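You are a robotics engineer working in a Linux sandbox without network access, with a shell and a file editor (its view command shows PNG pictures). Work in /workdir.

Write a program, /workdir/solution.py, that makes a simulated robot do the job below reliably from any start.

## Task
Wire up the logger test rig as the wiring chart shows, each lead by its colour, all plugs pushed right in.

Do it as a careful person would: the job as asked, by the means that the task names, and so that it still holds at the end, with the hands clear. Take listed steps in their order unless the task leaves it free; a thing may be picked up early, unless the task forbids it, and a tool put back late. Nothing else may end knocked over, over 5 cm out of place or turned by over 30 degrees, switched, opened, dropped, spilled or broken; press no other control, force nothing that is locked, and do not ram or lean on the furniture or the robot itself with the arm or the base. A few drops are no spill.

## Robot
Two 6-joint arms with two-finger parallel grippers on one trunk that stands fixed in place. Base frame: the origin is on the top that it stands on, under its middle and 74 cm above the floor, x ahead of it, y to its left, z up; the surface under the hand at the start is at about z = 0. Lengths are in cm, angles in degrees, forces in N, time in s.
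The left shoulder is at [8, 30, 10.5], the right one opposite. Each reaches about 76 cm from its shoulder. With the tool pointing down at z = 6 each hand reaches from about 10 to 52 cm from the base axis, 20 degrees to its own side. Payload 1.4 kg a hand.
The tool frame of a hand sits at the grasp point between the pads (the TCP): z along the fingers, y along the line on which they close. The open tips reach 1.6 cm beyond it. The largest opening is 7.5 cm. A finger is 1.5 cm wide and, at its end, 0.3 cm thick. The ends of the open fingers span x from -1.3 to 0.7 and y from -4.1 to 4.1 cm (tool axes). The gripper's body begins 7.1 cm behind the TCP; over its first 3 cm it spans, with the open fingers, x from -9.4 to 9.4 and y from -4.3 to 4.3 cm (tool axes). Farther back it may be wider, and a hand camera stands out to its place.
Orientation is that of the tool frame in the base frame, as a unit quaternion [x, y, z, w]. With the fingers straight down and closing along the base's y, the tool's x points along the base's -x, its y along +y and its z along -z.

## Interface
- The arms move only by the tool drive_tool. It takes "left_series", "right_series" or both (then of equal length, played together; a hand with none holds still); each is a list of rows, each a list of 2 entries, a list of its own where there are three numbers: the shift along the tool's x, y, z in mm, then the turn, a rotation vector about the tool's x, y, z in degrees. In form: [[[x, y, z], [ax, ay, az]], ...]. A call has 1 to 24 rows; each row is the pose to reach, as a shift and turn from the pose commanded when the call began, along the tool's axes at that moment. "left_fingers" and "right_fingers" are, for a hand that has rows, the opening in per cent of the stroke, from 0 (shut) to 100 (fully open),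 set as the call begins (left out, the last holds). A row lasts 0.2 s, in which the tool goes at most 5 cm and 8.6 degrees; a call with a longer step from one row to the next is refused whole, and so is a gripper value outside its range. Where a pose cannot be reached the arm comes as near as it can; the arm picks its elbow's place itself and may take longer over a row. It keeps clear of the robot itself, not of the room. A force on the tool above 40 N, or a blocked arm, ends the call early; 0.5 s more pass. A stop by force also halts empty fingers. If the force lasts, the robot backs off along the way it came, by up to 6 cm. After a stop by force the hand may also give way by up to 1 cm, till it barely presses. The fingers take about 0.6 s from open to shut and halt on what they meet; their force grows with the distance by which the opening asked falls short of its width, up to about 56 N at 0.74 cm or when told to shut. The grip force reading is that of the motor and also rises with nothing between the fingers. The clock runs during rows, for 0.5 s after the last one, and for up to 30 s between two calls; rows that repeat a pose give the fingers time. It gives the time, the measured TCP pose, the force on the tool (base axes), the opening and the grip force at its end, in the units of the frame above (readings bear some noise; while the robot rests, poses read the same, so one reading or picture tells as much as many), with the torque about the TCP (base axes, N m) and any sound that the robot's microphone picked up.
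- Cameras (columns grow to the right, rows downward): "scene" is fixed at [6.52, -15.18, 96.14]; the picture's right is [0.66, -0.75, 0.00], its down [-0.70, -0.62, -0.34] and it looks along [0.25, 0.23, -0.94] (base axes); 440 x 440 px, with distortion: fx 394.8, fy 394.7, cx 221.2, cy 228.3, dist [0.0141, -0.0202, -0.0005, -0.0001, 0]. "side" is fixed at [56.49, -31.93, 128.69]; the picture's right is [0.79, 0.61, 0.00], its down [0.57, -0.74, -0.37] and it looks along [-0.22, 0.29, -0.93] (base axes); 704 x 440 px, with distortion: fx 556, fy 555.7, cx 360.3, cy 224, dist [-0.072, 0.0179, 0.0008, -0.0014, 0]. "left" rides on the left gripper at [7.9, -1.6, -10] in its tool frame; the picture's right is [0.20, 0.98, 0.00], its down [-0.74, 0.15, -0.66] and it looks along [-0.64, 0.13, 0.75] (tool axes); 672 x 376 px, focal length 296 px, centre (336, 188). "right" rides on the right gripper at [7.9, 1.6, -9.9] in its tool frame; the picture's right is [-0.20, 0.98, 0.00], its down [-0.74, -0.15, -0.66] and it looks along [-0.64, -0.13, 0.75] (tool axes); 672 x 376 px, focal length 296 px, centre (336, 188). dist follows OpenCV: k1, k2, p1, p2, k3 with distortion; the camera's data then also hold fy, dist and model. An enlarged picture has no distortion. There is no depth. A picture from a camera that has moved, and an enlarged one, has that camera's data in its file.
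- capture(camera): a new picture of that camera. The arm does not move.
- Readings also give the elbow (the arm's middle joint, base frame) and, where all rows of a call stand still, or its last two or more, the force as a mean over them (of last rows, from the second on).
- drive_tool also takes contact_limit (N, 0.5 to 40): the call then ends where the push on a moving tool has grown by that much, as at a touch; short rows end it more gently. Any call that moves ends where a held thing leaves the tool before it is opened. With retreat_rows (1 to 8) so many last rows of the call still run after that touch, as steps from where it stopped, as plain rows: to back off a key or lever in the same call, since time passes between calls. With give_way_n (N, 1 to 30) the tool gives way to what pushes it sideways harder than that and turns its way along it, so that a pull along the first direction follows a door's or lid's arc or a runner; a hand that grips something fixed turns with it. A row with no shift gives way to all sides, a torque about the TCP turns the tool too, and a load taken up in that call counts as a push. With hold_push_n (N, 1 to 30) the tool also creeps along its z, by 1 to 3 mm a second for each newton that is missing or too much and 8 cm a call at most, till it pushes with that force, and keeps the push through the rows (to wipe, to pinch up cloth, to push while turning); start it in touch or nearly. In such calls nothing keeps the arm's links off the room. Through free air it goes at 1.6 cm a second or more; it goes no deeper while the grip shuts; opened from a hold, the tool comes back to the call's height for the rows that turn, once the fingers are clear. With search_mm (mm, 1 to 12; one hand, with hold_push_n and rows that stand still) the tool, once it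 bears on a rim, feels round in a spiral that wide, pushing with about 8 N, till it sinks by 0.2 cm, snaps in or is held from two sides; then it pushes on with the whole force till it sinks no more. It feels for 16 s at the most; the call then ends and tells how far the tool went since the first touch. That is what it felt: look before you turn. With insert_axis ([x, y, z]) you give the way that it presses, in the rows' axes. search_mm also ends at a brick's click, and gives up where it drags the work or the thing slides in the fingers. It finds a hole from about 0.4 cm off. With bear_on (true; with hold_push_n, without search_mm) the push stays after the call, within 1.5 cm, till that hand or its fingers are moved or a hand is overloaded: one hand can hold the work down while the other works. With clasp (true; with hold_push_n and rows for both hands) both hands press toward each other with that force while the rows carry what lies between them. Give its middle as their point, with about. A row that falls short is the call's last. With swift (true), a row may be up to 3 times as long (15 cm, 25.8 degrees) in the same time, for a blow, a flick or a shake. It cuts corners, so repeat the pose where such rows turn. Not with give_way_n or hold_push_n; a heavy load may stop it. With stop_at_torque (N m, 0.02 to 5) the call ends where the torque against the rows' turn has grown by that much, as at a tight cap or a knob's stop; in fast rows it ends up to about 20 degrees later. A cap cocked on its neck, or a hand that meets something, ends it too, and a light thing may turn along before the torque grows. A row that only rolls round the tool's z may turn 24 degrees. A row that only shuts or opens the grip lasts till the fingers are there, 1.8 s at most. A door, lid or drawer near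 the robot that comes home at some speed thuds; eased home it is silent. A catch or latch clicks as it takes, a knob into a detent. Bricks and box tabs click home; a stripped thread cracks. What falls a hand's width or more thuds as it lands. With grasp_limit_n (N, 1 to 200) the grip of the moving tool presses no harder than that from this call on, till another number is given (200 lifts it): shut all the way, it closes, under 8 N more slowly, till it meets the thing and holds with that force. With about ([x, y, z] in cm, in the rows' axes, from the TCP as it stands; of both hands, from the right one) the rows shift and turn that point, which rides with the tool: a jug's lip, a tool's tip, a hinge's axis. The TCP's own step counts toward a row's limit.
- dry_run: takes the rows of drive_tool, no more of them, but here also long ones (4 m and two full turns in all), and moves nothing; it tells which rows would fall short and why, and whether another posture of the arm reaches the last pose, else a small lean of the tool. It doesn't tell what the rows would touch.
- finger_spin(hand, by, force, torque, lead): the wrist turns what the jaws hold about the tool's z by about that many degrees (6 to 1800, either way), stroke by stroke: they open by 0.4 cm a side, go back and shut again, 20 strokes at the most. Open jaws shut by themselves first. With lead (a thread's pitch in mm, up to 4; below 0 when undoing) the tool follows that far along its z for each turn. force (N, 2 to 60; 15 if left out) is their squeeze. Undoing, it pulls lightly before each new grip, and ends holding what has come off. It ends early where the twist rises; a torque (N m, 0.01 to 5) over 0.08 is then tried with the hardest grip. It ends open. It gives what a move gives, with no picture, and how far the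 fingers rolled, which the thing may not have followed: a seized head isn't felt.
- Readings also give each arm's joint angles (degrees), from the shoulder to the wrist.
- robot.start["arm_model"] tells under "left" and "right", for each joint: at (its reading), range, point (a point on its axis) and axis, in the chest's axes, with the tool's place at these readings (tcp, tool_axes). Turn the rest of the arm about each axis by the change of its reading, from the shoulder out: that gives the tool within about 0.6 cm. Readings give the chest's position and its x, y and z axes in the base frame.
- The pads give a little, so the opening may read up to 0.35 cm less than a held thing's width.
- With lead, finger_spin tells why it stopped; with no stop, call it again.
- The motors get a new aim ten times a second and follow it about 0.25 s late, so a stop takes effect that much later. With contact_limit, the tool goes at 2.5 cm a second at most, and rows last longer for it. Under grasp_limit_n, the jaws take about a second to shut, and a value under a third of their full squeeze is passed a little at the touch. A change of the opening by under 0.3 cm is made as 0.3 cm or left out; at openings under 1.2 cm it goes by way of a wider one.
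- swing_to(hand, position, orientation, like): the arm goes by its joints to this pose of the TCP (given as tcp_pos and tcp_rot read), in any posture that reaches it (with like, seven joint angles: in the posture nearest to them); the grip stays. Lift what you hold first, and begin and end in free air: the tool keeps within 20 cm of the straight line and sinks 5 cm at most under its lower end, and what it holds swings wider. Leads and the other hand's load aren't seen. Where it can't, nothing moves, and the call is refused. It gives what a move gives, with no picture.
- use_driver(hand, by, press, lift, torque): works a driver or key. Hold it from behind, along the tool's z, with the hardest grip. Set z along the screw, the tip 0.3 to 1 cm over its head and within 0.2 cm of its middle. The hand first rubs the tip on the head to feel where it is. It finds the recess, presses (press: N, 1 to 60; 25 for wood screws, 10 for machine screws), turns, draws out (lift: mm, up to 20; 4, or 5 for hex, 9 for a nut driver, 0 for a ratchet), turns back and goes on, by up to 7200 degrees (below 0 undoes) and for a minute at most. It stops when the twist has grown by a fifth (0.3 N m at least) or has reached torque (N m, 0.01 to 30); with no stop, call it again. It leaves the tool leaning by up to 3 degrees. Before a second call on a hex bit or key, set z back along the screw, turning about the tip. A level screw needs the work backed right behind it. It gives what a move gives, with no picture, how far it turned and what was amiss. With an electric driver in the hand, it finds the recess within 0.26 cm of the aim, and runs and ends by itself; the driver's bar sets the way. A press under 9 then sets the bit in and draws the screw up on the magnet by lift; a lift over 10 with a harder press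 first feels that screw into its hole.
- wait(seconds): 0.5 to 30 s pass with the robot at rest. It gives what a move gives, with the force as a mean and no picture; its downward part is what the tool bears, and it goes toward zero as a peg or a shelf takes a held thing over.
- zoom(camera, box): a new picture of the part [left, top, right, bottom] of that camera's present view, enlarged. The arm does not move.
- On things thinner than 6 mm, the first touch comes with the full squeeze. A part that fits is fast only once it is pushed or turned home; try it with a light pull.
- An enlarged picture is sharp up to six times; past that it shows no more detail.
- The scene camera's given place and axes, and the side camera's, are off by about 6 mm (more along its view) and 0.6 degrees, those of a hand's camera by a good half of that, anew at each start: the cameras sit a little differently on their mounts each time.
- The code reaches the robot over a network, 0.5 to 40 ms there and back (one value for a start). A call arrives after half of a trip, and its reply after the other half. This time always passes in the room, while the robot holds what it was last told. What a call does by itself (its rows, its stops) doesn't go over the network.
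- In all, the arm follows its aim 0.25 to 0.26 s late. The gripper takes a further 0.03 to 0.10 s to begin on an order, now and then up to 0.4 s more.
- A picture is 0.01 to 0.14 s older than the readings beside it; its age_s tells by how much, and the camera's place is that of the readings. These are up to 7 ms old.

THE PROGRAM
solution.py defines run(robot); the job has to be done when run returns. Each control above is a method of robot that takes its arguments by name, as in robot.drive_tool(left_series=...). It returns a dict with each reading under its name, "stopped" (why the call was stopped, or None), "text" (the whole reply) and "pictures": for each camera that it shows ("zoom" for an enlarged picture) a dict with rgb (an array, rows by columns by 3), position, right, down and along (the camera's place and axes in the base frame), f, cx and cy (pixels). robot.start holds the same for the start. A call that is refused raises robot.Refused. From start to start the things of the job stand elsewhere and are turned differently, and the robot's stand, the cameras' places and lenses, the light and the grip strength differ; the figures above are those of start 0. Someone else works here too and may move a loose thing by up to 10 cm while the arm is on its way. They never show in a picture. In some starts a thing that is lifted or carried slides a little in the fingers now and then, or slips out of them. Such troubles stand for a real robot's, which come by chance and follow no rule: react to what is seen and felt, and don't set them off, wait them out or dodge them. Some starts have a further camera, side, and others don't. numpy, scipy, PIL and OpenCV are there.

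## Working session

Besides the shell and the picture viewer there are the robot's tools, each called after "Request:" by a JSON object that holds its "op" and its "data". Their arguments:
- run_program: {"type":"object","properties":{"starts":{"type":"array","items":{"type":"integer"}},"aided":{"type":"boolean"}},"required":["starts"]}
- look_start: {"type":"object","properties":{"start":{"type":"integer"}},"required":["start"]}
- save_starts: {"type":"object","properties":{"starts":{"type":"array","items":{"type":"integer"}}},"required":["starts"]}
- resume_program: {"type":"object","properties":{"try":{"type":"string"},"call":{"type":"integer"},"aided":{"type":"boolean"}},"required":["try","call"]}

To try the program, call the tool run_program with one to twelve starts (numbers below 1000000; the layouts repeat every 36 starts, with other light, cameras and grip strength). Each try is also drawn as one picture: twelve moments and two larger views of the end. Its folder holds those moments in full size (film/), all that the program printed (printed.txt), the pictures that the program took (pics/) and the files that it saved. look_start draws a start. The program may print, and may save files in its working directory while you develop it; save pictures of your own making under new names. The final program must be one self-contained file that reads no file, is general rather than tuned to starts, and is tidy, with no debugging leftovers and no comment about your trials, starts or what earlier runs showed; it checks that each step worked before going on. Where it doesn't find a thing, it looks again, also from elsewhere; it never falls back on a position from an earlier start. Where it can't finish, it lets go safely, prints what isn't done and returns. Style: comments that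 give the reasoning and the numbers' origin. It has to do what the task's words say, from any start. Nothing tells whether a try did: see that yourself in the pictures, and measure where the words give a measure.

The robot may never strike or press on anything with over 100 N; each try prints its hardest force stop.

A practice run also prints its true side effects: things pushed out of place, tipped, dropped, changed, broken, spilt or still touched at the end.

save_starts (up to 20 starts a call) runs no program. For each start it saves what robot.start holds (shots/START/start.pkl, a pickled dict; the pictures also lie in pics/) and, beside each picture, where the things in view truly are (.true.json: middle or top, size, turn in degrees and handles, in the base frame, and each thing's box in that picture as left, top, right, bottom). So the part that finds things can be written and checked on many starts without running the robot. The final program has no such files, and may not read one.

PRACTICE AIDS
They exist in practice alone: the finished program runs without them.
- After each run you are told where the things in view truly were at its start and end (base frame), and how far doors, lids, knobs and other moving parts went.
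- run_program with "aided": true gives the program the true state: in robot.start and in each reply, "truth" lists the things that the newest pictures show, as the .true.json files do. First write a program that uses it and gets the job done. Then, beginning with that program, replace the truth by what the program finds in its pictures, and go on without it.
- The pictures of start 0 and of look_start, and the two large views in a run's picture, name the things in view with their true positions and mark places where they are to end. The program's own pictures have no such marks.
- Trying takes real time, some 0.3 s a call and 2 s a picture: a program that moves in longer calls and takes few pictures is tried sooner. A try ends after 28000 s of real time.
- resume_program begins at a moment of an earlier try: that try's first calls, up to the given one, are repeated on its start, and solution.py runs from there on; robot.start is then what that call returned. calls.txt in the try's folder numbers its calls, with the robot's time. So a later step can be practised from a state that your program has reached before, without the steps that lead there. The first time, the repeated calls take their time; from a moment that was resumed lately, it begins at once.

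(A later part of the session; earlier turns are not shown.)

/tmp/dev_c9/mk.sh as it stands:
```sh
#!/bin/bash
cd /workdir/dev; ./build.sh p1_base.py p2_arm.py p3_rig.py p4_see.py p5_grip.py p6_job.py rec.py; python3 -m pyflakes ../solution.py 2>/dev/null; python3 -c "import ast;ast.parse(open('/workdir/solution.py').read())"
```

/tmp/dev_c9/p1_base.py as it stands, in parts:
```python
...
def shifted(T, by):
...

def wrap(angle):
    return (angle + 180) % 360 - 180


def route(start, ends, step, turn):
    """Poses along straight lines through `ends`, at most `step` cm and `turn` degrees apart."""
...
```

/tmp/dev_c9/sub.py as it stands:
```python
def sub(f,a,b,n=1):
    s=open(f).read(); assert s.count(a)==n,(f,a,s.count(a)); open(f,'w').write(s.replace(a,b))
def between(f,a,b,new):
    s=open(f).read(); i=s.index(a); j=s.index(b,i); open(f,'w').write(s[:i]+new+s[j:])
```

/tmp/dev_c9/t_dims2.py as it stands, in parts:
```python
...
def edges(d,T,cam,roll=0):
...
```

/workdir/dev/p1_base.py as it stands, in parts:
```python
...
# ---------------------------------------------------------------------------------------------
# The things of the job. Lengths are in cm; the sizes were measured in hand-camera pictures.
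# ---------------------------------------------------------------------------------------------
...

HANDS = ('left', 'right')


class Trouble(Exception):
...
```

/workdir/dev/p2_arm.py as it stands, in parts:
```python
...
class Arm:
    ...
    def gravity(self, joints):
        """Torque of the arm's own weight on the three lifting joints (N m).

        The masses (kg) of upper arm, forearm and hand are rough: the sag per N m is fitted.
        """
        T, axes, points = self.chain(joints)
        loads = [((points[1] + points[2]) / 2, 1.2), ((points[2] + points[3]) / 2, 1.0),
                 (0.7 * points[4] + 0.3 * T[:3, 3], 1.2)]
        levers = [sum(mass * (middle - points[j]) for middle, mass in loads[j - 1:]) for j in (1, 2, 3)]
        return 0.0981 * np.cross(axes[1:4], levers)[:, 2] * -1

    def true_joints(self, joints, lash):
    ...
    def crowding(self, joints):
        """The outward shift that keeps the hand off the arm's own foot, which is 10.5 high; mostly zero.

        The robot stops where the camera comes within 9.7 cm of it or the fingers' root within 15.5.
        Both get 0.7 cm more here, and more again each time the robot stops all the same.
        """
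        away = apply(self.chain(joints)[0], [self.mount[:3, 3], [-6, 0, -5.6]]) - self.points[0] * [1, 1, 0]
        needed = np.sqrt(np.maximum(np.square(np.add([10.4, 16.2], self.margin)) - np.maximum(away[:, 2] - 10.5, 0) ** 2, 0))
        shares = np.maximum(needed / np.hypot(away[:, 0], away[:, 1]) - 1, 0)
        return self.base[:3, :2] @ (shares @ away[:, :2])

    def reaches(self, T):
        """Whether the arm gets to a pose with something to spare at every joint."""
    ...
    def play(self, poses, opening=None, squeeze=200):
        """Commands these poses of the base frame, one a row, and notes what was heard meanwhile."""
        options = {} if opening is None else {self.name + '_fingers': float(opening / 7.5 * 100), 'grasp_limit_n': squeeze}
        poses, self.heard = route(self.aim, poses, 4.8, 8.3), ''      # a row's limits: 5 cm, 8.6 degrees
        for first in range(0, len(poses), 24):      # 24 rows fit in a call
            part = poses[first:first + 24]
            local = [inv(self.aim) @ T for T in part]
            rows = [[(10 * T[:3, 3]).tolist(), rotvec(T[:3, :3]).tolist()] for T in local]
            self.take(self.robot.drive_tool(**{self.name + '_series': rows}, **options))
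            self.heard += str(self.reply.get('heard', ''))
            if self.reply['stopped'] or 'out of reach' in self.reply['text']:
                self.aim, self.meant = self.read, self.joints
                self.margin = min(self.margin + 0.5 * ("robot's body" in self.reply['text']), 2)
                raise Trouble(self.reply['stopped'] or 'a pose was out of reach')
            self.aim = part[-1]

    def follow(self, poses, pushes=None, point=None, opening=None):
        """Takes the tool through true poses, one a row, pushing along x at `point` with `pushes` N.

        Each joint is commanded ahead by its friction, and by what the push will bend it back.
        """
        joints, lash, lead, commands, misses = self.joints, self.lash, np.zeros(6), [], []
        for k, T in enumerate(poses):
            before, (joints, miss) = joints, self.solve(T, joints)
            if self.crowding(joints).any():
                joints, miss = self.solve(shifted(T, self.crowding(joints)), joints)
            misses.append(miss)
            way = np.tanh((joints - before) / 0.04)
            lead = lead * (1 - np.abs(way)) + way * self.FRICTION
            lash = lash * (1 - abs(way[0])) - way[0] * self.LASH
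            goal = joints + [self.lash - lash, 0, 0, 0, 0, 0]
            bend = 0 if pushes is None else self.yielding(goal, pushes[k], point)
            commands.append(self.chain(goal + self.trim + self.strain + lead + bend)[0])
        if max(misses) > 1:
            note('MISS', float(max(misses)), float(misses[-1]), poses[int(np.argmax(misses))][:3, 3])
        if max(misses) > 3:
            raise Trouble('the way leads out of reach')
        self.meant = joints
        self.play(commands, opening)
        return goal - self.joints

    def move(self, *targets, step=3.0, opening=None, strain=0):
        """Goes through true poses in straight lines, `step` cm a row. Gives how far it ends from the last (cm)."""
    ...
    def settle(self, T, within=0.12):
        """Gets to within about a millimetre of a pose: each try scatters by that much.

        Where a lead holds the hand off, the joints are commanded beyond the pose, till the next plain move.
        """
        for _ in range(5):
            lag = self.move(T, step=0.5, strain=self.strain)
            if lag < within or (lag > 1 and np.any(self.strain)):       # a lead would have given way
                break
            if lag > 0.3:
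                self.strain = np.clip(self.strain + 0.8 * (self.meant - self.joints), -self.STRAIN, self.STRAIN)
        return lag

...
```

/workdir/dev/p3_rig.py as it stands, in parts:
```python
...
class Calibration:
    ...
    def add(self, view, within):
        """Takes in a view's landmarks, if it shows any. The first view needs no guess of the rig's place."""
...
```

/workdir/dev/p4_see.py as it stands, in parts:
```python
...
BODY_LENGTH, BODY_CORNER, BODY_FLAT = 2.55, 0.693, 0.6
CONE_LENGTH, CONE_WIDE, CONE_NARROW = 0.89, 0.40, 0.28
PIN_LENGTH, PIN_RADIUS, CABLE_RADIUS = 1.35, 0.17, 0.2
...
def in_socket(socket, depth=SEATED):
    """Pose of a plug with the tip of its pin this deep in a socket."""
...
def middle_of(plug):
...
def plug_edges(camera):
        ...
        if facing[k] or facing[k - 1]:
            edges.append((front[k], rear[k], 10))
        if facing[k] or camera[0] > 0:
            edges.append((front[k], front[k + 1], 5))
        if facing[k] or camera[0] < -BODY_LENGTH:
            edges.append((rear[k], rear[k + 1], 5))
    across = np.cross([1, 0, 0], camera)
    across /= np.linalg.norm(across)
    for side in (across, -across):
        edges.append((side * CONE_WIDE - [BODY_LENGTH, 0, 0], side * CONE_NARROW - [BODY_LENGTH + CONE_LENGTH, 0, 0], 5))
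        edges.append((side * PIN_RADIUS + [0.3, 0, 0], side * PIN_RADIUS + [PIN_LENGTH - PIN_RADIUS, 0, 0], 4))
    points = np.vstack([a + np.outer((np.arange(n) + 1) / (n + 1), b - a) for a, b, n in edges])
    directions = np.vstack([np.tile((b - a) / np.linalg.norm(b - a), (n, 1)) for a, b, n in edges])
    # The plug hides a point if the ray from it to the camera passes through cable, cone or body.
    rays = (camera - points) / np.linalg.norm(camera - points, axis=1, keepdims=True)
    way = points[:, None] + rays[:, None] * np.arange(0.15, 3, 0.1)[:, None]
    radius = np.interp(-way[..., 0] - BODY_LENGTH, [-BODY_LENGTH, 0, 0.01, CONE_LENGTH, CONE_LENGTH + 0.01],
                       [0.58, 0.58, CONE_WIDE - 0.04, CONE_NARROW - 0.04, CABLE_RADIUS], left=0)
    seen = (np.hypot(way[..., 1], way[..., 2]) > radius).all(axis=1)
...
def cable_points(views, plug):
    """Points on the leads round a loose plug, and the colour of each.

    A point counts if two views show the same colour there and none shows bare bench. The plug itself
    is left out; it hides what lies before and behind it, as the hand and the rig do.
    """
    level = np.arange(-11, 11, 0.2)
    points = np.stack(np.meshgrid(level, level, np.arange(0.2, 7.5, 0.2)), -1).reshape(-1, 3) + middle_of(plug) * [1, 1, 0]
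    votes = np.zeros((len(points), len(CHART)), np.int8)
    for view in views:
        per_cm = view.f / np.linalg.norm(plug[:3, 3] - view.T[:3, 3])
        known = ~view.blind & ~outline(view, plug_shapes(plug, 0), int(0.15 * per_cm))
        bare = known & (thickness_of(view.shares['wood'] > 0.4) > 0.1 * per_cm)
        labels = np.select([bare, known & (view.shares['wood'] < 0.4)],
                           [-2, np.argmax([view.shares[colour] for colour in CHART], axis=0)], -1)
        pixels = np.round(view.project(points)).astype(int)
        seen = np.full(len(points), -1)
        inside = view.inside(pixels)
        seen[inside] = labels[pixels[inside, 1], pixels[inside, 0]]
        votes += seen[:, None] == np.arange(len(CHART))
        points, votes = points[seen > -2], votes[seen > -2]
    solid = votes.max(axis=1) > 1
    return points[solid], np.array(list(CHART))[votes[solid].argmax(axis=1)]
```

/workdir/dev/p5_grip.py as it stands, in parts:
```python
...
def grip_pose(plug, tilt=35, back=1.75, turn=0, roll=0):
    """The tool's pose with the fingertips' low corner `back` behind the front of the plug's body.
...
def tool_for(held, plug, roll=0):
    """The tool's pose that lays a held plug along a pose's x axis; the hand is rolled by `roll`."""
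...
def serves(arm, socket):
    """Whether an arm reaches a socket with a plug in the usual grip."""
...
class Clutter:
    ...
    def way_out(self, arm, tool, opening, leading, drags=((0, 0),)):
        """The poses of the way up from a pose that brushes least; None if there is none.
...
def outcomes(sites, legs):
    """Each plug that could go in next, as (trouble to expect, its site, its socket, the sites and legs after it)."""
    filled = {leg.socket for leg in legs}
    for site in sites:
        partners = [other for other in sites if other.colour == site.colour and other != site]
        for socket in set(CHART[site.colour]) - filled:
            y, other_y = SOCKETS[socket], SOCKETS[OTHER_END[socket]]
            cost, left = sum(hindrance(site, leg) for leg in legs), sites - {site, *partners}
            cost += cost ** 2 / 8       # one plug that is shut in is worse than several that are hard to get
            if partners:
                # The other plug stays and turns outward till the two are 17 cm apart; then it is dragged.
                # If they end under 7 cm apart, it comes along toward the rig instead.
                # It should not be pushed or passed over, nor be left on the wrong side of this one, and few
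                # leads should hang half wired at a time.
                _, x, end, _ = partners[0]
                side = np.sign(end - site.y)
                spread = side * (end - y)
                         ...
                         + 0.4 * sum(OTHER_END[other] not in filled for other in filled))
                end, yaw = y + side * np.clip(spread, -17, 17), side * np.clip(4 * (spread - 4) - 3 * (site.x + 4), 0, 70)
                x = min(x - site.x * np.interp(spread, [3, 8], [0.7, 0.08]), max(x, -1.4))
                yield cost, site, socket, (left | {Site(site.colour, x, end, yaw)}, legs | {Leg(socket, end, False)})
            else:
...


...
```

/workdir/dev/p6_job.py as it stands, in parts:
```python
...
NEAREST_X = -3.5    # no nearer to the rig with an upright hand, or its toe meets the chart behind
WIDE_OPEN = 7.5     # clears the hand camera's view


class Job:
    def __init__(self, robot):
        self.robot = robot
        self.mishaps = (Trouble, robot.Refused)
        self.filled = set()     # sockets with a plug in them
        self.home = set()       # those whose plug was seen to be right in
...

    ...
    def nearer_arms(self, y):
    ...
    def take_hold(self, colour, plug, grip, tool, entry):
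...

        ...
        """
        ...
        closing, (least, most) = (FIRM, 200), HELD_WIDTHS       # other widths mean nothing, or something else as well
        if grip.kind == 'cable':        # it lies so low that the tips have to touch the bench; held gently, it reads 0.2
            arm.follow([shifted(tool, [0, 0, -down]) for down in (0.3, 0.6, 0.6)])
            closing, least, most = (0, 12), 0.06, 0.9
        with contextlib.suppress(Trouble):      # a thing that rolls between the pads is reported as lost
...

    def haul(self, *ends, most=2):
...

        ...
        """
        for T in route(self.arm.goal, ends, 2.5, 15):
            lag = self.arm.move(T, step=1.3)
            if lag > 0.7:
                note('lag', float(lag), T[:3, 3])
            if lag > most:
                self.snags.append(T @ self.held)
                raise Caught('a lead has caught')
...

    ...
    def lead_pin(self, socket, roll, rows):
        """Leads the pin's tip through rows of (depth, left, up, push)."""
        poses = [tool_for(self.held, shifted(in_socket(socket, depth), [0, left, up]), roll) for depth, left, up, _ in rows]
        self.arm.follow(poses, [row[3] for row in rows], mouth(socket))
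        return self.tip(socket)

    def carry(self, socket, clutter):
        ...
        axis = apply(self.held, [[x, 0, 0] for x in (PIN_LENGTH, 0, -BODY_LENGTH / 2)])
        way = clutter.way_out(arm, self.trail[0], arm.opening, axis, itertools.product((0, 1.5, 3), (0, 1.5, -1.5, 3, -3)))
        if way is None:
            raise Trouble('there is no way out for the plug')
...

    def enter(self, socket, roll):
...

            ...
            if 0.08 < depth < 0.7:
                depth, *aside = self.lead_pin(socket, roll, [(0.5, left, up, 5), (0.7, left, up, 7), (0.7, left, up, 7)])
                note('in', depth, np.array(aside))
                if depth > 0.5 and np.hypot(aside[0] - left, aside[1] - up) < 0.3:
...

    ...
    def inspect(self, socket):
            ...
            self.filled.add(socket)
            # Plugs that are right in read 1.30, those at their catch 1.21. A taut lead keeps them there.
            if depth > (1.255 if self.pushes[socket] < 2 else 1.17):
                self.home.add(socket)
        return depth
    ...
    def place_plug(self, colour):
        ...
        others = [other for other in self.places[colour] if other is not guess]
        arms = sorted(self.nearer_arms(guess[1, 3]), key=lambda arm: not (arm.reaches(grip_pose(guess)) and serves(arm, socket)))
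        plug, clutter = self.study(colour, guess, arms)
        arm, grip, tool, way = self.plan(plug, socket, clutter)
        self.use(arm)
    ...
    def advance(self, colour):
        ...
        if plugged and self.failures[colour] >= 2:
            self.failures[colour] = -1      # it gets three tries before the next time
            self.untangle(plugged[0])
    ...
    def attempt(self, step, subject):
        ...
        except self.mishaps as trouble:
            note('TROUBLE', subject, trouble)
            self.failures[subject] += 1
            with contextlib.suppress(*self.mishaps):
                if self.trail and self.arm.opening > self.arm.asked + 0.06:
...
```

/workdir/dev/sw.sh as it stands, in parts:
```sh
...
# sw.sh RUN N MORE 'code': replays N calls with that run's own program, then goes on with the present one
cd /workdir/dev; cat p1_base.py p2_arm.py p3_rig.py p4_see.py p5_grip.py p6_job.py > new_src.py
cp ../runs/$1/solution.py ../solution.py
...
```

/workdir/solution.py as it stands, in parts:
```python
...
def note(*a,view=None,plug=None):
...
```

```bash
cd /workdir/dev; cat > e5.py <<'E'
from sub import sub
s=open('p1_base.py').read()
open('p1_base.py','w').write('''"""Wires up the logger test rig: seven leads, each by its colour, with all 14 plugs pushed right in.

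A socket takes a pin from 0.2 cm off at most, while the arms' readings are some millimetres and
degrees off. So everything rests on the hand cameras:

1. Each arm looks at the rig's sockets and screws from several places. That gives the rig's place
   and the arm's own errors. Every later picture of the rig refines both.
2. The loose plugs are found by colour and shape. They are taken in the order in which the leads
   that are already in get least in the way.
3. A plug is looked at from several sides, gripped where no other lead is caught, measured in the
   fingers, felt into its socket and pushed till it snaps.
4. Each plug's depth is then measured in a picture, and again at the end. Whatever is amiss is redone.

Lengths are in cm, angles in degrees, forces in N.
"""
'''+s)
sub('p1_base.py',"# The things of the job. Lengths are in cm; the sizes were measured in hand-camera pictures.","# The things of the job. Their sizes were measured in hand-camera pictures.")
sub('p2_arm.py',"""        needed = np.sqrt(np.maximum(np.square(np.add([10.4, 16.2], self.margin)) - np.maximum(away[:, 2] - 10.5, 0) ** 2, 0))
""","""        radii, over = np.add([10.4, 16.2], self.margin), np.maximum(away[:, 2] - 10.5, 0)
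        needed = np.sqrt(np.maximum(radii ** 2 - over ** 2, 0))
""")
sub('p2_arm.py',"""        options = {} if opening is None else {self.name + '_fingers': float(opening / 7.5 * 100), 'grasp_limit_n': squeeze}
""","""        options = {}
        if opening is not None:
            options = {self.name + '_fingers': float(opening / WIDE_OPEN * 100), 'grasp_limit_n': squeeze}
""")
sub('p1_base.py',"HANDS = ('left', 'right')\n","HANDS = ('left', 'right')\nWIDE_OPEN = 7.5     # the fingers' whole stroke; it also clears the hand camera's view\n")
sub('p6_job.py',"WIDE_OPEN = 7.5     # clears the hand camera's view\n","")
sub('p2_arm.py',"        return 0.0981 * np.cross(axes[1:4], levers)[:, 2] * -1\n","        return -9.81 * np.cross(axes[1:4], levers)[:, 2] / 100\n")
sub('p2_arm.py',"each try scatters by that much","each move scatters by that much")
sub('p4_see.py',"""    for side in (across, -across):
        edges.append((side * CONE_WIDE - [BODY_LENGTH, 0, 0], side * CONE_NARROW - [BODY_LENGTH + CONE_LENGTH, 0, 0], 5))
""","""    cone_start, cone_end = [-BODY_LENGTH, 0, 0], [-BODY_LENGTH - CONE_LENGTH, 0, 0]
    for side in (across, -across):
        edges.append((side * CONE_WIDE + cone_start, side * CONE_NARROW + cone_end, 5))
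""")
sub('p4_see.py',"""    level = np.arange(-11, 11, 0.2)
    points = np.stack(np.meshgrid(level, level, np.arange(0.2, 7.5, 0.2)), -1).reshape(-1, 3) + middle_of(plug) * [1, 1, 0]
""","""    level, heights = np.arange(-11, 11, CABLE_RADIUS), np.arange(CABLE_RADIUS, 7.5, CABLE_RADIUS)
    points = np.stack(np.meshgrid(level, level, heights), -1).reshape(-1, 3) + middle_of(plug) * [1, 1, 0]
""")
sub('p5_grip.py',"""                end, yaw = y + side * np.clip(spread, -17, 17), side * np.clip(4 * (spread - 4) - 3 * (site.x + 4), 0, 70)
""","""                end = y + side * np.clip(spread, -17, 17)
                yaw = side * np.clip(4 * (spread - 4) - 3 * (site.x + 4), 0, 70)
""")
sub('p6_job.py',"""        if grip.kind == 'cable':        # it lies so low that the tips have to touch the bench; held gently, it reads 0.2
""","""        if grip.kind == 'cable':
            # It lies so low that the tips have to touch the bench. Held gently, it reads 0.2.
""")
sub('p6_job.py',"""        poses = [tool_for(self.held, shifted(in_socket(socket, depth), [0, left, up]), roll) for depth, left, up, _ in rows]
""","""        poses = [tool_for(self.held, shifted(in_socket(socket, depth), [0, left, up]), roll)
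                 for depth, left, up, _ in rows]
""")
sub('p6_job.py',"""        way = clutter.way_out(arm, self.trail[0], arm.opening, axis, itertools.product((0, 1.5, 3), (0, 1.5, -1.5, 3, -3)))
""","""        drags = itertools.product((0, 1.5, 3), (0, 1.5, -1.5, 3, -3))
        way = clutter.way_out(arm, self.trail[0], arm.opening, axis, drags)
""")
sub('p6_job.py',"""                depth, *aside = self.lead_pin(socket, roll, [(0.5, left, up, 5), (0.7, left, up, 7), (0.7, left, up, 7)])
""","""                depth, *aside = self.lead_pin(socket, roll, [(0.5, left, up, 5)] + [(0.7, left, up, 7)] * 2)
""")
sub('p6_job.py',"""        arms = sorted(self.nearer_arms(guess[1, 3]), key=lambda arm: not (arm.reaches(grip_pose(guess)) and serves(arm, socket)))
""","""        arms = sorted(self.nearer_arms(guess[1, 3]),
                      key=lambda arm: not (arm.reaches(grip_pose(guess)) and serves(arm, socket)))
""")
sub('p6_job.py',"""            # Plugs that are right in read 1.30, those at their catch 1.21. A taut lead keeps them there.
            if depth > (1.255 if self.pushes[socket] < 2 else 1.17):
""","""            # Plugs that are right in read 1.30, those at their catch 1.21; a taut lead may keep them there.
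            # So one in doubt is pushed again, but twice at most.
            if depth > (1.255, 1.235, 1.17)[min(self.pushes[socket], 2)]:
""")
sub('p6_job.py',"it gets three tries before the next time","it gets three attempts before the next time")
sub('p6_job.py',"""        self.mishaps = (Trouble, robot.Refused)
""","""        # A fit that breaks down on a useless picture is a failed step like any other.
        self.mishaps = (Trouble, robot.Refused, np.linalg.LinAlgError, cv2.error)
""")
# note() forms that strip cleanly
sub('p2_arm.py',"""        if max(misses) > 1:
            note('MISS', float(max(misses)), float(misses[-1]), poses[int(np.argmax(misses))][:3, 3])
""","""        note('MISS', float(max(misses)), float(misses[-1]), poses[int(np.argmax(misses))][:3, 3]) if max(misses) > 1 else 0
""")
sub('p6_job.py',"""            lag = self.arm.move(T, step=1.3)
            if lag > 0.7:
                note('lag', float(lag), T[:3, 3])
            if lag > most:
""","""            lag = self.arm.move(T, step=1.3)
            note('lag', float(lag), T[:3, 3]) if lag > 0.7 else 0
            if lag > most:
""")
E
python3 e5.py && cat > fin.sh <<'E'
#!/bin/bash
# the final file: no recorder, no note() lines
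cd /workdir/dev; cat p1_base.py p2_arm.py p3_rig.py p4_see.py p5_grip.py p6_job.py | grep -vE '^\s*note\(' > ${1:-../solution.py}
python3 lint.py ${1:-../solution.py}
E
chmod +x fin.sh; cat > lint.py <<'E'
import ast,sys,re,builtins,symtable
src=open(sys.argv[1]).read(); tree=ast.parse(src); compile(src,'s','exec')
for i,l in enumerate(src.split('\n'),1):
    if len(l)>120: print('long',i,len(l))
    if l!=l.rstrip(): print('trailing',i)
words=re.findall(r'\w+',re.sub(r'#.*','',src))
import collections; C=collections.Counter(words)
top=set(dir(builtins))
for n in tree.body:
    for m in ast.walk(n) if not isinstance(n,(ast.FunctionDef,ast.ClassDef)) else [n]:
        if isinstance(m,(ast.FunctionDef,ast.ClassDef)): top.add(m.name)
        if isinstance(m,ast.Name) and isinstance(m.ctx,ast.Store): top.add(m.id)
        if isinstance(m,ast.alias): top.add(m.asname or m.name)
loads=collections.Counter(n.id for n in ast.walk(tree) if isinstance(n,ast.Name) and isinstance(n.ctx,ast.Load))
aloads=collections.Counter(n.attr for n in ast.walk(tree) if isinstance(n,ast.Attribute) and isinstance(n.ctx,ast.Load))
for t in top-set(dir(builtins)):
    if not loads[t]: print('unused global',t)
for n in ast.walk(tree):
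    if isinstance(n,ast.Attribute) and isinstance(n.ctx,ast.Store) and not aloads[n.attr]: print('unused attr',n.attr,n.lineno)
    if isinstance(n,ast.ClassDef):
        for m in n.body:
            if isinstance(m,ast.FunctionDef) and not aloads[m.name] and m.name!='__init__': print('unused method',m.name)
    if isinstance(n,ast.FunctionDef):
        L={m.id for m in ast.walk(n) if isinstance(m,ast.Name) and isinstance(m.ctx,ast.Load)}
        S={m.id for m in ast.walk(n) if isinstance(m,ast.Name) and isinstance(m.ctx,ast.Store)}|{m.arg for m in ast.walk(n) if isinstance(m,ast.arg)}|{m.name for m in ast.walk(n) if isinstance(m,ast.ExceptHandler) and m.name}
        for u in S-L-{'_','self'}: print('unused local',n.name,u)
def walk(t):
    for s in t.get_symbols():
        if s.is_global() and s.is_referenced() and s.get_name() not in top: print('undefined',t.get_name(),s.get_name())
    for c in t.get_children(): walk(c)
walk(symtable.symtable(src,'s','exec'))
print(len(src.split('\n')),'lines')
E
./fin.sh /tmp/fin.py; grep -n "note\b" /tmp/fin.py; grep -nE "\b(trial|start[s ]|run[s ]|tries|try\b)" /tmp/fin.py | grep -E "#|\"\"\"" | head -20
```

```text
unused global wrap
unused local attempt trouble
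1950 lines
63:    """A step did not work out. The job then tidies up, looks again and tries anew."""
763:    """A plug's body, its cone, the start of its cable and its pin, as convex pieces."""
1242:        # Close to the rig the views tell nothing, but there the leads run straight out of their plugs.
1303:# How a lead runs back from a socket, as (x, share of the way toward its other end): in an arch, or
1711:            # On the rim the tip stays at -0.1; in the hole it runs freely to 0.3, and 7 N take it to 0.8.
```

```bash
cd /workdir/dev; cat > e6.py <<'E'
from sub import sub
sub('p1_base.py','''def wrap(angle):
    return (angle + 180) % 360 - 180


''','')
sub('p6_job.py',"""            note('TROUBLE', subject, trouble)
""","""            note('TROUBLE', subject, trouble)
            print(f'Setback with {subject}: {trouble}')
""")
E
python3 e6.py; ./fin.sh /tmp/fin.py; ./mk.sh; mkdir -p old/c13; cp p?_*.py old/c13/
```

```text
1947 lines
```

Request:
{"op": "run_program", "data": {"starts": [224,225,226,227,228,229,230,231,232,233,234,235], "aided": true}}

```text
start 224: the program ran to its end; ended at 903 s after 842 calls; force stops 0; side effects: none; picture: runs/046_start224/film.png
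truly, at the start (base frame, cm): red patch lead middle [22.7, 29.7, 0.3]; red patch plug middle [33.1, 28.6, 0.6], turned -107.0 degrees; red patch plug middle [31.9, 24.8, 0.6], turned -107.0 degrees; black patch lead middle [19.0, 10.1, 0.3]; black patch plug middle [29.3, 12.3, 0.6], turned -89.0 degrees; black patch plug middle [29.3, 8.3, 0.6], turned -89.0 degrees; blue patch lead middle [25.9, 42.8, 0.3]; blue patch plug middle [36.0, 39.8, 0.6], turned -118.0 degrees; blue patch plug middle [34.1, 36.2, 0.6], turned -118.0 degrees; yellow patch lead middle [24.3, 17.6, 0.3]; yellow patch plug middle [34.6, 19.6, 0.6], turned -90.0 degrees; yellow patch plug middle [34.6, 15.6, 0.6], turned -90.0 degrees; green patch lead middle [26.7, -24.4, 0.3]; green patch plug middle [35.9, -19.5, 0.6], turned -72.0 degrees; green patch plug middle [37.2, -23.3, 0.6], turned -72.0 degrees; orange patch lead middle [25.2, 3.8, 0.3]
truly, at the end (base frame, cm): red patch lead middle [30.8, 26.8, 2.5]; red patch plug middle [39.4, 36.8, 4.6], turned -89.0 degrees; red patch plug middle [39.6, 18.4, 4.6], turned -90.0 degrees; black patch lead middle [30.6, 24.8, 2.5]; black patch plug middle [39.4, 33.4, 4.6], turned -90.0 degrees; black patch plug middle [39.6, 15.0, 4.6], turned -90.0 degrees; blue patch lead middle [31.4, 19.5, 3.2]; blue patch plug middle [39.6, 11.6, 4.6], turned -90.0 degrees; blue patch plug middle [39.5, 27.6, 4.6], turned -89.0 degrees; yellow patch lead middle [30.4, 16.0, 2.3]; yellow patch plug middle [39.5, 24.2, 4.6], turned -89.0 degrees; yellow patch plug middle [39.7, 8.2, 4.6], turned -90.0 degrees; green patch lead middle [31.6, -3.3, 3.4]; green patch plug middle [39.8, -11.2, 4.6], turned -90.0 degrees; green patch plug middle [39.7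, 4.8, 4.6], turned -89.0 degrees; orange patch lead middle [29.9, -3.0, 2.5]
All 14 plugs are right in.

start 225: the program ran to its end; ended at 940 s after 859 calls; force stops 0; side effects: none; picture: runs/046_start225/film.png
truly, at the start (base frame, cm): red patch lead middle [27.0, 12.2, 0.3]; red patch plug middle [37.1, 15.0, 0.6], turned -86.0 degrees; red patch plug middle [37.4, 11.0, 0.6], turned -86.0 degrees; black patch lead middle [28.3, -3.5, 0.3]; black patch plug middle [38.8, -3.6, 0.6], turned -102.0 degrees; black patch plug middle [38.0, -7.5, 0.6], turned -102.0 degrees; blue patch lead middle [30.2, 20.3, 0.3]; blue patch plug middle [38.5, 26.7, 0.6], turned -64.0 degrees; blue patch plug middle [40.3, 23.1, 0.6], turned -64.0 degrees; yellow patch lead middle [30.3, 3.6, 0.3]; yellow patch plug middle [40.7, 4.3, 0.6], turned -97.0 degrees; yellow patch plug middle [40.2, 0.3, 0.6], turned -97.0 degrees; green patch lead middle [29.9, -36.4, 0.3]; green patch plug middle [39.8, -32.8, 0.6], turned -81.0 degrees; green patch plug middle [40.4, -36.8, 0.6], turned -81.0 degrees; orange patch lead middle [30.3, -15.0, 0.3]
truly, at the end (base frame, cm): red patch lead middle [35.9, 12.4, 2.5]; red patch plug middle [44.8, 22.2, 4.6], turned -90.0 degrees; red patch plug middle [44.5, 3.8, 4.6], turned -91.0 degrees; black patch lead middle [35.7, 10.4, 2.5]; black patch plug middle [44.7, 18.8, 4.6], turned -91.0 degrees; black patch plug middle [44.5, 0.4, 4.6], turned -91.0 degrees; blue patch lead middle [36.4, 5.1, 3.3]; blue patch plug middle [44.5, -3.0, 4.6], turned -91.0 degrees; blue patch plug middle [44.7, 13.0, 4.6], turned -90.0 degrees; yellow patch lead middle [35.3, 1.7, 2.3]; yellow patch plug middle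 [44.6, 9.6, 4.6], turned -91.0 degrees; yellow patch plug middle [44.4, -6.4, 4.6], turned -91.0 degrees; green patch lead middle [36.1, -17.6, 3.3]; green patch plug middle [44.1, -25.8, 4.6], turned -91.0 degrees; green patch plug middle [44.4, -9.8, 4.6], turned -90.0 degrees; orange patch lead middle [34.4, -17.9, 2.3]
All 14 plugs are right in.

start 226: the program ran to its end; ended at 925 s after 912 calls; force stops 0; side effects: none; picture: runs/046_start226/film.png
truly, at the start (base frame, cm): red patch lead middle [27.0, 22.2, 0.3]; red patch plug middle [37.4, 23.2, 0.6], turned -95.0 degrees; red patch plug middle [37.0, 19.2, 0.6], turned -95.0 degrees; black patch lead middle [25.1, 3.7, 0.3]; black patch plug middle [34.8, 7.8, 0.6], turned -78.0 degrees; black patch plug middle [35.6, 3.9, 0.6], turned -78.0 degrees; blue patch lead middle [28.4, 34.9, 0.3]; blue patch plug middle [38.6, 37.3, 0.6], turned -88.0 degrees; blue patch plug middle [38.8, 33.3, 0.6], turned -88.0 degrees; yellow patch lead middle [28.9, 13.4, 0.3]; yellow patch plug middle [39.1, 15.4, 0.6], turned -90.0 degrees; yellow patch plug middle [39.1, 11.4, 0.6], turned -90.0 degrees; green patch lead middle [27.1, -17.7, 0.3]; green patch plug middle [37.6, -19.2, 0.6], turned -109.0 degrees; green patch plug middle [36.2, -23.0, 0.6], turned -109.0 degrees; orange patch lead middle [24.8, -1.2, 0.6]
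truly, at the end (base frame, cm): red patch lead middle [34.7, 18.2, 2.5]; red patch plug middle [43.9, 27.2, 4.6], turned -92.0 degrees; red patch plug middle [43.3, 8.8, 4.6], turned -92.0 degrees; black patch lead middle [34.7, 13.8, 2.8]; black patch plug middle [43.8, 23.8, 4.6], turned -92.0 degrees; black patch plug middle [43.2, 5.4, 4.6], turned -92.0 degrees; blue patch lead middle [35.2, 10.3, 3.3]; blue patch plug middle [43.1, 2.0, 4.6], turned -92.0 degrees; blue patch plug middle [43.6, 18.0, 4.6], turned -92.0 degrees; yellow patch lead middle [34.9, 8.2, 2.6]; yellow patch plug middle [43.5, 14.6, 4.6], turned -92.0 degrees; yellow patch plug middle [43.0, -1.4, 4.6], turned -92.0 degrees; green patch lead middle [33.6, -13.5, 2.8]; green patch plug middle [42.9, -4.8, 4.6], turned -92.0 degrees; green patch plug middle [42.4, -20.8, 4.6], turned -92.0 degrees; orange patch lead middle [33.1, -13.0, 3.2]
Setback with red: something holds the hand off
All 14 plugs are right in.

start 227: the program ran to its end; ended at 1384 s after 1342 calls; force stops 0; side effects: none; picture: runs/046_start227/film.png
truly, at the start (base frame, cm): red patch lead middle [29.3, 13.9, 0.3]; red patch plug middle [39.1, 17.8, 0.6], turned -79.0 degrees; red patch plug middle [39.8, 13.8, 0.6], turned -79.0 degrees; black patch lead middle [24.1, 1.5, 0.3]; black patch plug middle [34.4, 0.7, 0.6], turned -100.0 degrees; black patch plug middle [33.7, -2.8, 0.6], turned -109.0 degrees; blue patch lead middle [25.4, 22.0, 0.3]; blue patch plug middle [35.1, 26.1, 0.6], turned -78.0 degrees; blue patch plug middle [35.9, 22.1, 0.6], turned -78.0 degrees; yellow patch lead middle [21.9, 8.6, 0.3]; yellow patch plug middle [33.3, 8.9, 0.6], turned -93.0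 degrees; yellow patch plug middle [30.6, 6.0, 0.6], turned -87.0 degrees; green patch lead middle [27.4, -32.3, 0.3]; green patch plug middle [36.6, -27.2, 0.6], turned -73.0 degrees; green patch plug middle [37.8, -31.1, 0.6], turned -73.0 degrees; orange patch lead middle [28.9, -8.6, 0.4]
truly, at the end (base frame, cm): red patch lead middle [35.8, 18.9, 2.8]; red patch plug middle [44.6, 29.7, 4.6], turned -92.0 degrees; red patch plug middle [43.8, 11.4, 4.6], turned -92.0 degrees; black patch lead middle [36.0, 17.4, 3.9]; black patch plug middle [43.6, 8.0, 4.6], turned -93.0 degrees; black patch plug middle [44.5, 26.3, 4.6], turned -92.0 degrees; blue patch lead middle [35.0, 14.3, 2.7]; blue patch plug middle [44.2, 20.6, 4.6], turned -93.0 degrees; blue patch plug middle [43.5, 4.6, 4.6], turned -93.0 degrees; yellow patch lead middle [35.0, 8.2, 2.6]; yellow patch plug middle [44.0, 17.2, 4.6], turned -92.0 degrees; yellow patch plug middle [43.3, 1.2, 4.6], turned -93.0 degrees; green patch lead middle [34.7, -9.8, 3.2]; green patch plug middle [42.4, -18.2, 4.6], turned -93.0 degrees; green patch plug middle [43.2, -2.2, 4.6], turned -92.0 degrees; orange patch lead middle [33.0, -9.5, 2.3]
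Setback with white: the plug does not come out
Setback with orange: the fingers did not close on the plug alone
Setback with orange: the fingers did not close on the plug alone
All 14 plugs are right in.

start 228: the program ran to its end; ended at 935 s after 882 calls; force stops 0; side effects: none; picture: runs/046_start228/film.png
truly, at the start (base frame, cm): red patch lead middle [23.9, 32.5, 0.4]; red patch plug middle [34.4, 33.8, 0.6], turned -92.0 degrees; red patch plug middle [33.9, 29.8, 0.6], turned -95.0 degrees; black patch lead middle [29.0, 14.0, 0.3]; black patch plug middle [39.4, 15.7, 0.6], turned -92.0 degrees; black patch plug middle [39.3, 11.7, 0.6], turned -92.0 degrees; blue patch lead middle [27.2, 44.7, 0.3]; blue patch plug middle [37.5, 46.9, 0.6], turned -89.0 degrees; blue patch plug middle [37.5, 42.9, 0.6], turned -89.0 degrees; yellow patch lead middle [27.3, 26.3, 0.4]; yellow patch plug middle [37.3, 24.1, 0.6], turned -112.0 degrees; yellow patch plug middle [36.2, 20.2, 0.6], turned -113.0 degrees; green patch lead middle [23.6, -10.2, 0.3]; green patch plug middle [33.9, -7.8, 0.6], turned -88.0 degrees; green patch plug middle [34.0, -11.8, 0.6], turned -88.0 degrees; orange patch lead middle [28.9, 6.6, 0.3]
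truly, at the end (base frame, cm): red patch lead middle [33.9, 31.1, 2.8]; red patch plug middle [42.8, 40.8, 4.6], turned -89.0 degrees; red patch plug middle [42.9, 22.4, 4.6], turned -90.0 degrees; black patch lead middle [35.3, 28.0, 3.0]; black patch plug middle [42.9, 19.0, 4.6], turned -90.0 degrees; black patch plug middle [42.8, 37.4, 4.6], turned -89.0 degrees; blue patch lead middle [34.6, 23.7, 3.5]; blue patch plug middle [42.9, 15.6, 4.6], turned -90.0 degrees; blue patch plug middle [42.8, 31.6, 4.6], turned -89.0 degrees; yellow patch lead middle [34.7, 22.0, 2.6]; yellow patch plug middle [42.8, 28.2, 4.6], turned -89.0 degrees; yellow patch plug middle [42.9, 12.3, 4.6], turned -91.0 degrees; green patch lead middle [34.5, 0.5, 3.1]; green patch plug middle [43.1, -7.2, 4.6], turned -90.0 degrees; green patch plug middle [43.0, 8.8, 4.6], turned -90.0 degrees; orange patch lead middle [33.2, 2.0, 2.8]
All 14 plugs are right in.

start 229: the program ran to its end; ended at 878 s after 851 calls; force stops 0; side effects: none; picture: runs/046_start229/film.png
truly, at the start (base frame, cm): red patch lead middle [24.4, 30.9, 0.3]; red patch plug middle [34.8, 29.2, 0.6], turned -110.0 degrees; red patch plug middle [33.4, 25.4, 0.6], turned -110.0 degrees; black patch lead middle [27.1, 7.0, 0.3]; black patch plug middle [36.4, 11.9, 0.6], turned -74.0 degrees; black patch plug middle [37.5, 8.0, 0.6], turned -74.0 degrees; blue patch lead middle [33.5, 43.4, 0.3]; blue patch plug middle [44.1, 43.0, 0.6], turned -103.0 degrees; blue patch plug middle [43.1, 39.1, 0.6], turned -103.0 degrees; yellow patch lead middle [25.9, 16.8, 0.3]; yellow patch plug middle [35.8, 20.3, 0.6], turned -81.0 degrees; yellow patch plug middle [36.4, 16.4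, 0.6], turned -81.0 degrees; green patch lead middle [24.3, -18.3, 0.3]; green patch plug middle [34.5, -15.7, 0.6], turned -87.0 degrees; green patch plug middle [34.7, -19.7, 0.6], turned -87.0 degrees; orange patch lead middle [23.6, -0.4, 0.3]
truly, at the end (base frame, cm): red patch lead middle [34.2, 23.4, 2.7]; red patch plug middle [42.7, 32.9, 4.6], turned -87.0 degrees; red patch plug middle [43.6, 14.6, 4.6], turned -87.0 degrees; black patch lead middle [35.6, 19.9, 3.1]; black patch plug middle [43.8, 11.2, 4.6], turned -88.0 degrees; black patch plug middle [42.9, 29.5, 4.6], turned -87.0 degrees; blue patch lead middle [35.3, 15.5, 3.4]; blue patch plug middle [44.0, 7.8, 4.6], turned -87.0 degrees; blue patch plug middle [43.2, 23.8, 4.6], turned -87.0 degrees; yellow patch lead middle [34.5, 11.9, 2.3]; yellow patch plug middle [43.3, 20.4, 4.6], turned -87.0 degrees; yellow patch plug middle [44.1, 4.4, 4.6], turned -87.0 degrees; green patch lead middle [35.4, -8.0, 2.8]; green patch plug middle [44.3, 1.0, 4.6], turned -87.0 degrees; green patch plug middle [45.1, -15.0, 4.6], turned -87.0 degrees; orange patch lead middle [34.8, -7.2, 2.6]
All 14 plugs are right in.

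start 230: the program ran to its end; ended at 928 s after 884 calls; force stops 0; side effects: none; picture: runs/046_start230/film.png
truly, at the start (base frame, cm): red patch lead middle [28.5, 12.6, 0.3]; red patch plug middle [38.9, 14.2, 0.6], turned -93.0 degrees; red patch plug middle [38.7, 10.2, 0.6], turned -93.0 degrees; black patch lead middle [27.1, -2.3, 0.4]; black patch plug middle [38.2, -3.3, 0.6], turned -99.0 degrees; black patch plug middle [35.7, -6.9, 0.6], turned -101.0 degrees; blue patch lead middle [28.5, 23.5, 0.3]; blue patch plug middle [38.9, 25.3, 0.6], turned -92.0 degrees; blue patch plug middle [38.8, 21.3, 0.6], turned -92.0 degrees; yellow patch lead middle [26.2, 1.5, 0.3]; yellow patch plug middle [36.2, 5.3, 0.6], turned -80.0 degrees; yellow patch plug middle [36.6, 1.4, 0.6], turned -81.0 degrees; green patch lead middle [18.7, -28.8, 0.3]; green patch plug middle [29.1, -27.3, 0.6], turned -93.0 degrees; green patch plug middle [28.9, -31.3, 0.6], turned -93.0 degrees; orange patch lead middle [26.1, -12.7, 0.3]
truly, at the end (base frame, cm): red patch lead middle [38.8, 14.2, 3.8]; red patch plug middle [45.6, 25.1, 4.6], turned -91.0 degrees; red patch plug middle [44.8, 6.7, 4.6], turned -93.0 degrees; black patch lead middle [38.2, 12.8, 2.8]; black patch plug middle [44.7, 3.4, 4.6], turned -93.0 degrees; black patch plug middle [45.5, 21.7, 4.6], turned -92.0 degrees; blue patch lead middle [38.0, 10.1, 3.8]; blue patch plug middle [44.5, 0.0, 4.6], turned -93.0 degrees; blue patch plug middle [45.2, 15.9, 4.6], turned -92.0 degrees; yellow patch lead middle [35.5, 4.8, 2.4]; yellow patch plug middle [45.1, 12.5, 4.6], turned -92.0 degrees; yellow patch plug middle [44.4, -3.4, 4.6], turned -93.0 degrees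; green patch lead middle [35.9, -14.4, 3.5]; green patch plug middle [43.6, -22.8, 4.6], turned -93.0 degrees; green patch plug middle [44.2, -6.8, 4.6], turned -92.0 degrees; orange patch lead middle [34.1, -14.1, 2.5]
All 14 plugs are right in.

start 231: the program ran to its end; ended at 954 s after 897 calls; force stops 0; side effects: none; picture: runs/046_start231/film.png
truly, at the start (base frame, cm): red patch lead middle [22.4, 13.8, 0.3]; red patch plug middle [31.9, 18.4, 0.6], turned -75.0 degrees; red patch plug middle [32.9, 14.5, 0.6], turned -75.0 degrees; black patch lead middle [28.8, 0.0, 0.3]; black patch plug middle [39.1, 2.0, 0.6], turned -90.0 degrees; black patch plug middle [39.1, -2.0, 0.6], turned -90.0 degrees; blue patch lead middle [23.4, 24.6, 0.3]; blue patch plug middle [32.8, 29.2, 0.6], turned -75.0 degrees; blue patch plug middle [33.9, 25.4, 0.6], turned -75.0 degrees; yellow patch lead middle [29.0, 7.3, 0.3]; yellow patch plug middle [38.9, 10.7, 0.6], turned -82.0 degrees; yellow patch plug middle [39.5, 6.7, 0.6], turned -82.0 degrees; green patch lead middle [25.8, -26.5, 0.3]; green patch plug middle [36.3, -26.2, 0.6], turned -101.0 degrees; green patch plug middle [35.6, -30.2, 0.6], turned -101.0 degrees; orange patch lead middle [24.3, -7.0, 0.3]
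truly, at the end (base frame, cm): red patch lead middle [34.4, 18.6, 2.6]; red patch plug middle [42.9, 28.1, 4.6], turned -88.0 degrees; red patch plug middle [43.5, 9.7, 4.6], turned -88.0 degrees; black patch lead middle [34.3, 15.1, 2.8]; black patch plug middle [43.0, 24.7, 4.6], turned -88.0 degrees; black patch plug middle [43.6, 6.3, 4.6], turned -88.0 degrees; blue patch lead middle [34.4, 11.4, 3.2]; blue patch plug middle [43.7, 2.9, 4.6], turned -88.0 degrees; blue patch plug middle [43.2, 18.9, 4.6], turned -88.0 degrees; yellow patch lead middle [34.3, 7.6, 2.5]; yellow patch plug middle [43.3, 15.5, 4.6], turned -88.0 degrees; yellow patch plug middle [43.8, -0.5, 4.6], turned -88.0 degrees; green patch lead middle [36.1, -12.1, 3.4]; green patch plug middle [44.4, -19.9, 4.6], turned -88.0 degrees; green patch plug middle [43.9, -3.9, 4.6], turned -88.0 degrees; orange patch lead middle [34.3, -12.1, 2.5]
All 14 plugs are right in.

start 232: the program ran to its end; ended at 859 s after 828 calls; force stops 0; side effects: none; picture: runs/046_start232/film.png
truly, at the start (base frame, cm): red patch lead middle [21.9, 16.6, 0.3]; red patch plug middle [32.0, 19.2, 0.6], turned -87.0 degrees; red patch plug middle [32.2, 15.2, 0.6], turned -87.0 degrees; black patch lead middle [22.2, -1.8, 0.3]; black patch plug middle [32.4, 0.7, 0.6], turned -87.0 degrees; black patch plug middle [32.6, -3.3, 0.6], turned -87.0 degrees; blue patch lead middle [23.5, 28.2, 0.3]; blue patch plug middle [34.0, 29.5, 0.6], turned -94.0 degrees; blue patch plug middle [33.6, 25.5, 0.6], turned -94.0 degrees; yellow patch lead middle [20.3, 5.8, 0.3]; yellow patch plug middle [29.8, 10.3, 0.6], turned -76.0 degrees; yellow patch plug middle [30.8, 6.4, 0.6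], turned -76.0 degrees; green patch lead middle [21.0, -27.7, 0.3]; green patch plug middle [30.7, -23.6, 0.6], turned -78.0 degrees; green patch plug middle [31.5, -27.5, 0.6], turned -78.0 degrees; orange patch lead middle [18.5, -10.3, 0.3]
truly, at the end (base frame, cm): red patch lead middle [28.7, 16.8, 2.6]; red patch plug middle [37.3, 27.2, 4.6], turned -89.0 degrees; red patch plug middle [37.4, 8.8, 4.6], turned -90.0 degrees; black patch lead middle [28.4, 14.8, 2.6]; black patch plug middle [37.3, 23.8, 4.6], turned -89.0 degrees; black patch plug middle [37.5, 5.4, 4.6], turned -90.0 degrees; blue patch lead middle [29.6, 10.2, 2.6]; blue patch plug middle [37.5, 2.0, 4.6], turned -90.0 degrees; blue patch plug middle [37.4, 18.0, 4.6], turned -89.0 degrees; yellow patch lead middle [28.3, 6.3, 2.3]; yellow patch plug middle [37.4, 14.6, 4.6], turned -89.0 degrees; yellow patch plug middle [37.5, -1.4, 4.6], turned -90.0 degrees; green patch lead middle [29.5, -12.9, 2.9]; green patch plug middle [37.6, -20.8, 4.6], turned -90.0 degrees; green patch plug middle [37.5, -4.8, 4.6], turned -89.0 degrees; orange patch lead middle [27.9, -11.6, 2.5]
All 14 plugs are right in.

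start 233: the program ran to its end; ended at 1093 s after 1035 calls; force stops 0; side effects: none; picture: runs/046_start233/film.png
truly, at the start (base frame, cm): red patch lead middle [19.0, 18.0, 0.3]; red patch plug middle [28.7, 22.8, 0.6], turned -71.0 degrees; red patch plug middle [29.0, 19.3, 0.6], turned -73.0 degrees; black patch lead middle [20.9, 1.3, 0.3]; black patch plug middle [29.9, 6.8, 0.6], turned -65.0 degrees; black patch plug middle [30.6, 4.1, 0.6], turned -63.0 degrees; blue patch lead middle [34.8, 34.9, 0.3]; blue patch plug middle [45.1, 36.9, 0.6], turned -90.0 degrees; blue patch plug middle [45.1, 32.9, 0.6], turned -90.0 degrees; yellow patch lead middle [23.9, 13.4, 0.4]; yellow patch plug middle [34.1, 15.4, 0.6], turned -90.0 degrees; yellow patch plug middle [34.1, 11.4, 0.6], turned -90.0 degrees; green patch lead middle [23.9, -28.6, 0.3]; green patch plug middle [32.4, -22.4, 0.6], turned -65.0 degrees; green patch plug middle [34.1, -26.1, 0.6], turned -65.0 degrees; orange patch lead middle [23.8, -3.4, 0.3]
truly, at the end (base frame, cm): red patch lead middle [30.5, 15.8, 2.3]; red patch plug middle [38.4, 26.8, 4.6], turned -88.0 degrees; red patch plug middle [39.0, 8.4, 4.6], turned -88.0 degrees; black patch lead middle [30.0, 13.5, 2.4]; black patch plug middle [38.5, 23.4, 4.6], turned -88.0 degrees; black patch plug middle [39.1, 5.0, 4.6], turned -88.0 degrees; blue patch lead middle [30.6, 9.6, 3.4]; blue patch plug middle [39.2, 1.6, 4.6], turned -88.0 degrees; blue patch plug middle [38.7, 17.6, 4.6], turned -88.0 degrees; yellow patch lead middle [30.4, 6.4, 3.3]; yellow patch plug middle [38.8, 14.2, 4.6], turned -88.0 degrees; yellow patch plug middle [39.2, -1.8, 4.6], turned -88.0 degrees;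 green patch lead middle [30.3, -14.6, 3.0]; green patch plug middle [39.3, -5.2, 4.6], turned -88.0 degrees; green patch plug middle [39.8, -21.2, 4.6], turned -88.0 degrees; orange patch lead middle [32.1, -9.6, 3.1]
Setback with black: a pose was out of reach
Setback with black: a pose was out of reach
All 14 plugs are right in.

start 234: the program ran to its end; ended at 880 s after 840 calls; force stops 0; side effects: none; picture: runs/046_start234/film.png
truly, at the start (base frame, cm): red patch lead middle [20.3, 20.5, 0.3]; red patch plug middle [30.7, 19.1, 0.6], turned -109.0 degrees; red patch plug middle [29.4, 15.3, 0.6], turned -109.0 degrees; black patch lead middle [20.3, -1.4, 0.3]; black patch plug middle [30.3, 1.9, 0.6], turned -82.0 degrees; black patch plug middle [30.8, -2.0, 0.6], turned -82.0 degrees; blue patch lead middle [23.8, 27.2, 0.3]; blue patch plug middle [34.2, 28.7, 0.6], turned -92.0 degrees; blue patch plug middle [34.0, 24.7, 0.6], turned -92.0 degrees; yellow patch lead middle [21.4, 9.2, 0.3]; yellow patch plug middle [31.7, 11.4, 0.6], turned -89.0 degrees; yellow patch plug middle [31.7, 7.4, 0.6], turned -89.0 degrees; green patch lead middle [20.5, -21.3, 0.4]; green patch plug middle [30.5, -25.5, 0.6], turned -120.0 degrees; green patch plug middle [28.0, -28.0, 0.6], turned -118.0 degrees; orange patch lead middle [18.7, -11.6, 0.3]
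truly, at the end (base frame, cm): red patch lead middle [29.4, 17.7, 2.4]; red patch plug middle [37.8, 27.5, 4.6], turned -87.0 degrees; red patch plug middle [38.5, 9.1, 4.6], turned -88.0 degrees; black patch lead middle [31.1, 13.7, 3.4]; black patch plug middle [38.6, 5.7, 4.6], turned -88.0 degrees; black patch plug middle [37.9, 24.1, 4.6], turned -86.0 degrees; blue patch lead middle [31.2, 10.6, 2.7]; blue patch plug middle [38.8, 2.4, 4.6], turned -88.0 degrees; blue patch plug middle [38.2, 18.3, 4.6], turned -88.0 degrees; yellow patch lead middle [32.3, 9.6, 3.7]; yellow patch plug middle [38.3, 14.9, 4.6], turned -88.0 degrees; yellow patch plug middle [38.9, -1.0, 4.6], turned -89.0 degrees; green patch lead middle [31.7, -12.2, 3.4]; green patch plug middle [39.7, -20.4, 4.6], turned 92.0 degrees; green patch plug middle [39.0, -4.5, 4.6], turned 162.0 degrees; orange patch lead middle [29.9, -10.8, 2.4]
All 14 plugs are right in.

start 235: the program ran to its end; ended at 922 s after 883 calls; force stops 0; side effects: none; picture: runs/046_start235/film.png
truly, at the start (base frame, cm): red patch lead middle [19.8, 30.5, 0.3]; red patch plug middle [30.2, 29.3, 0.6], turned -108.0 degrees; red patch plug middle [29.0, 25.5, 0.6], turned -108.0 degrees; black patch lead middle [19.6, 12.6, 0.3]; black patch plug middle [30.1, 12.3, 0.6], turned -103.0 degrees; black patch plug middle [29.3, 8.4, 0.6], turned -103.0 degrees; blue patch lead middle [24.6, 43.2, 0.3]; blue patch plug middle [35.0, 41.6, 0.6], turned -110.0 degrees; blue patch plug middle [33.6, 37.9, 0.6], turned -110.0 degrees; yellow patch lead middle [21.5, 20.2, 0.3]; yellow patch plug middle [32.0, 20.9, 0.6], turned -97.0 degrees; yellow patch plug middle [31.5,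 17.0, 0.6], turned -97.0 degrees; green patch lead middle [22.6, -14.2, 0.3]; green patch plug middle [33.0, -12.3, 0.6], turned -91.0 degrees; green patch plug middle [32.9, -16.3, 0.6], turned -91.0 degrees; orange patch lead middle [20.3, 0.5, 0.3]
truly, at the end (base frame, cm): red patch lead middle [29.2, 24.9, 2.7]; red patch plug middle [38.2, 33.6, 4.6], turned -90.0 degrees; red patch plug middle [38.0, 15.2, 4.6], turned -91.0 degrees; black patch lead middle [30.8, 21.0, 3.1]; black patch plug middle [38.0, 11.8, 4.6], turned -91.0 degrees; black patch plug middle [38.1, 30.2, 4.6], turned -90.0 degrees; blue patch lead middle [29.0, 17.9, 3.9]; blue patch plug middle [37.9, 8.4, 4.6], turned -91.0 degrees; blue patch plug middle [38.1, 24.4, 4.6], turned -91.0 degrees; yellow patch lead middle [29.1, 14.6, 2.8]; yellow patch plug middle [38.1, 21.0, 4.6], turned -90.0 degrees; yellow patch plug middle [37.9, 5.0, 4.6], turned -91.0 degrees; green patch lead middle [28.6, -7.5, 2.7]; green patch plug middle [37.9, 1.6, 4.6], turned -90.0 degrees; green patch plug middle [37.7, -14.4, 4.6], turned -90.0 degrees; orange patch lead middle [28.7, -6.2, 2.6]
Setback with white: the plug is not seen clearly in the fingers
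All 14 plugs are right in.
```

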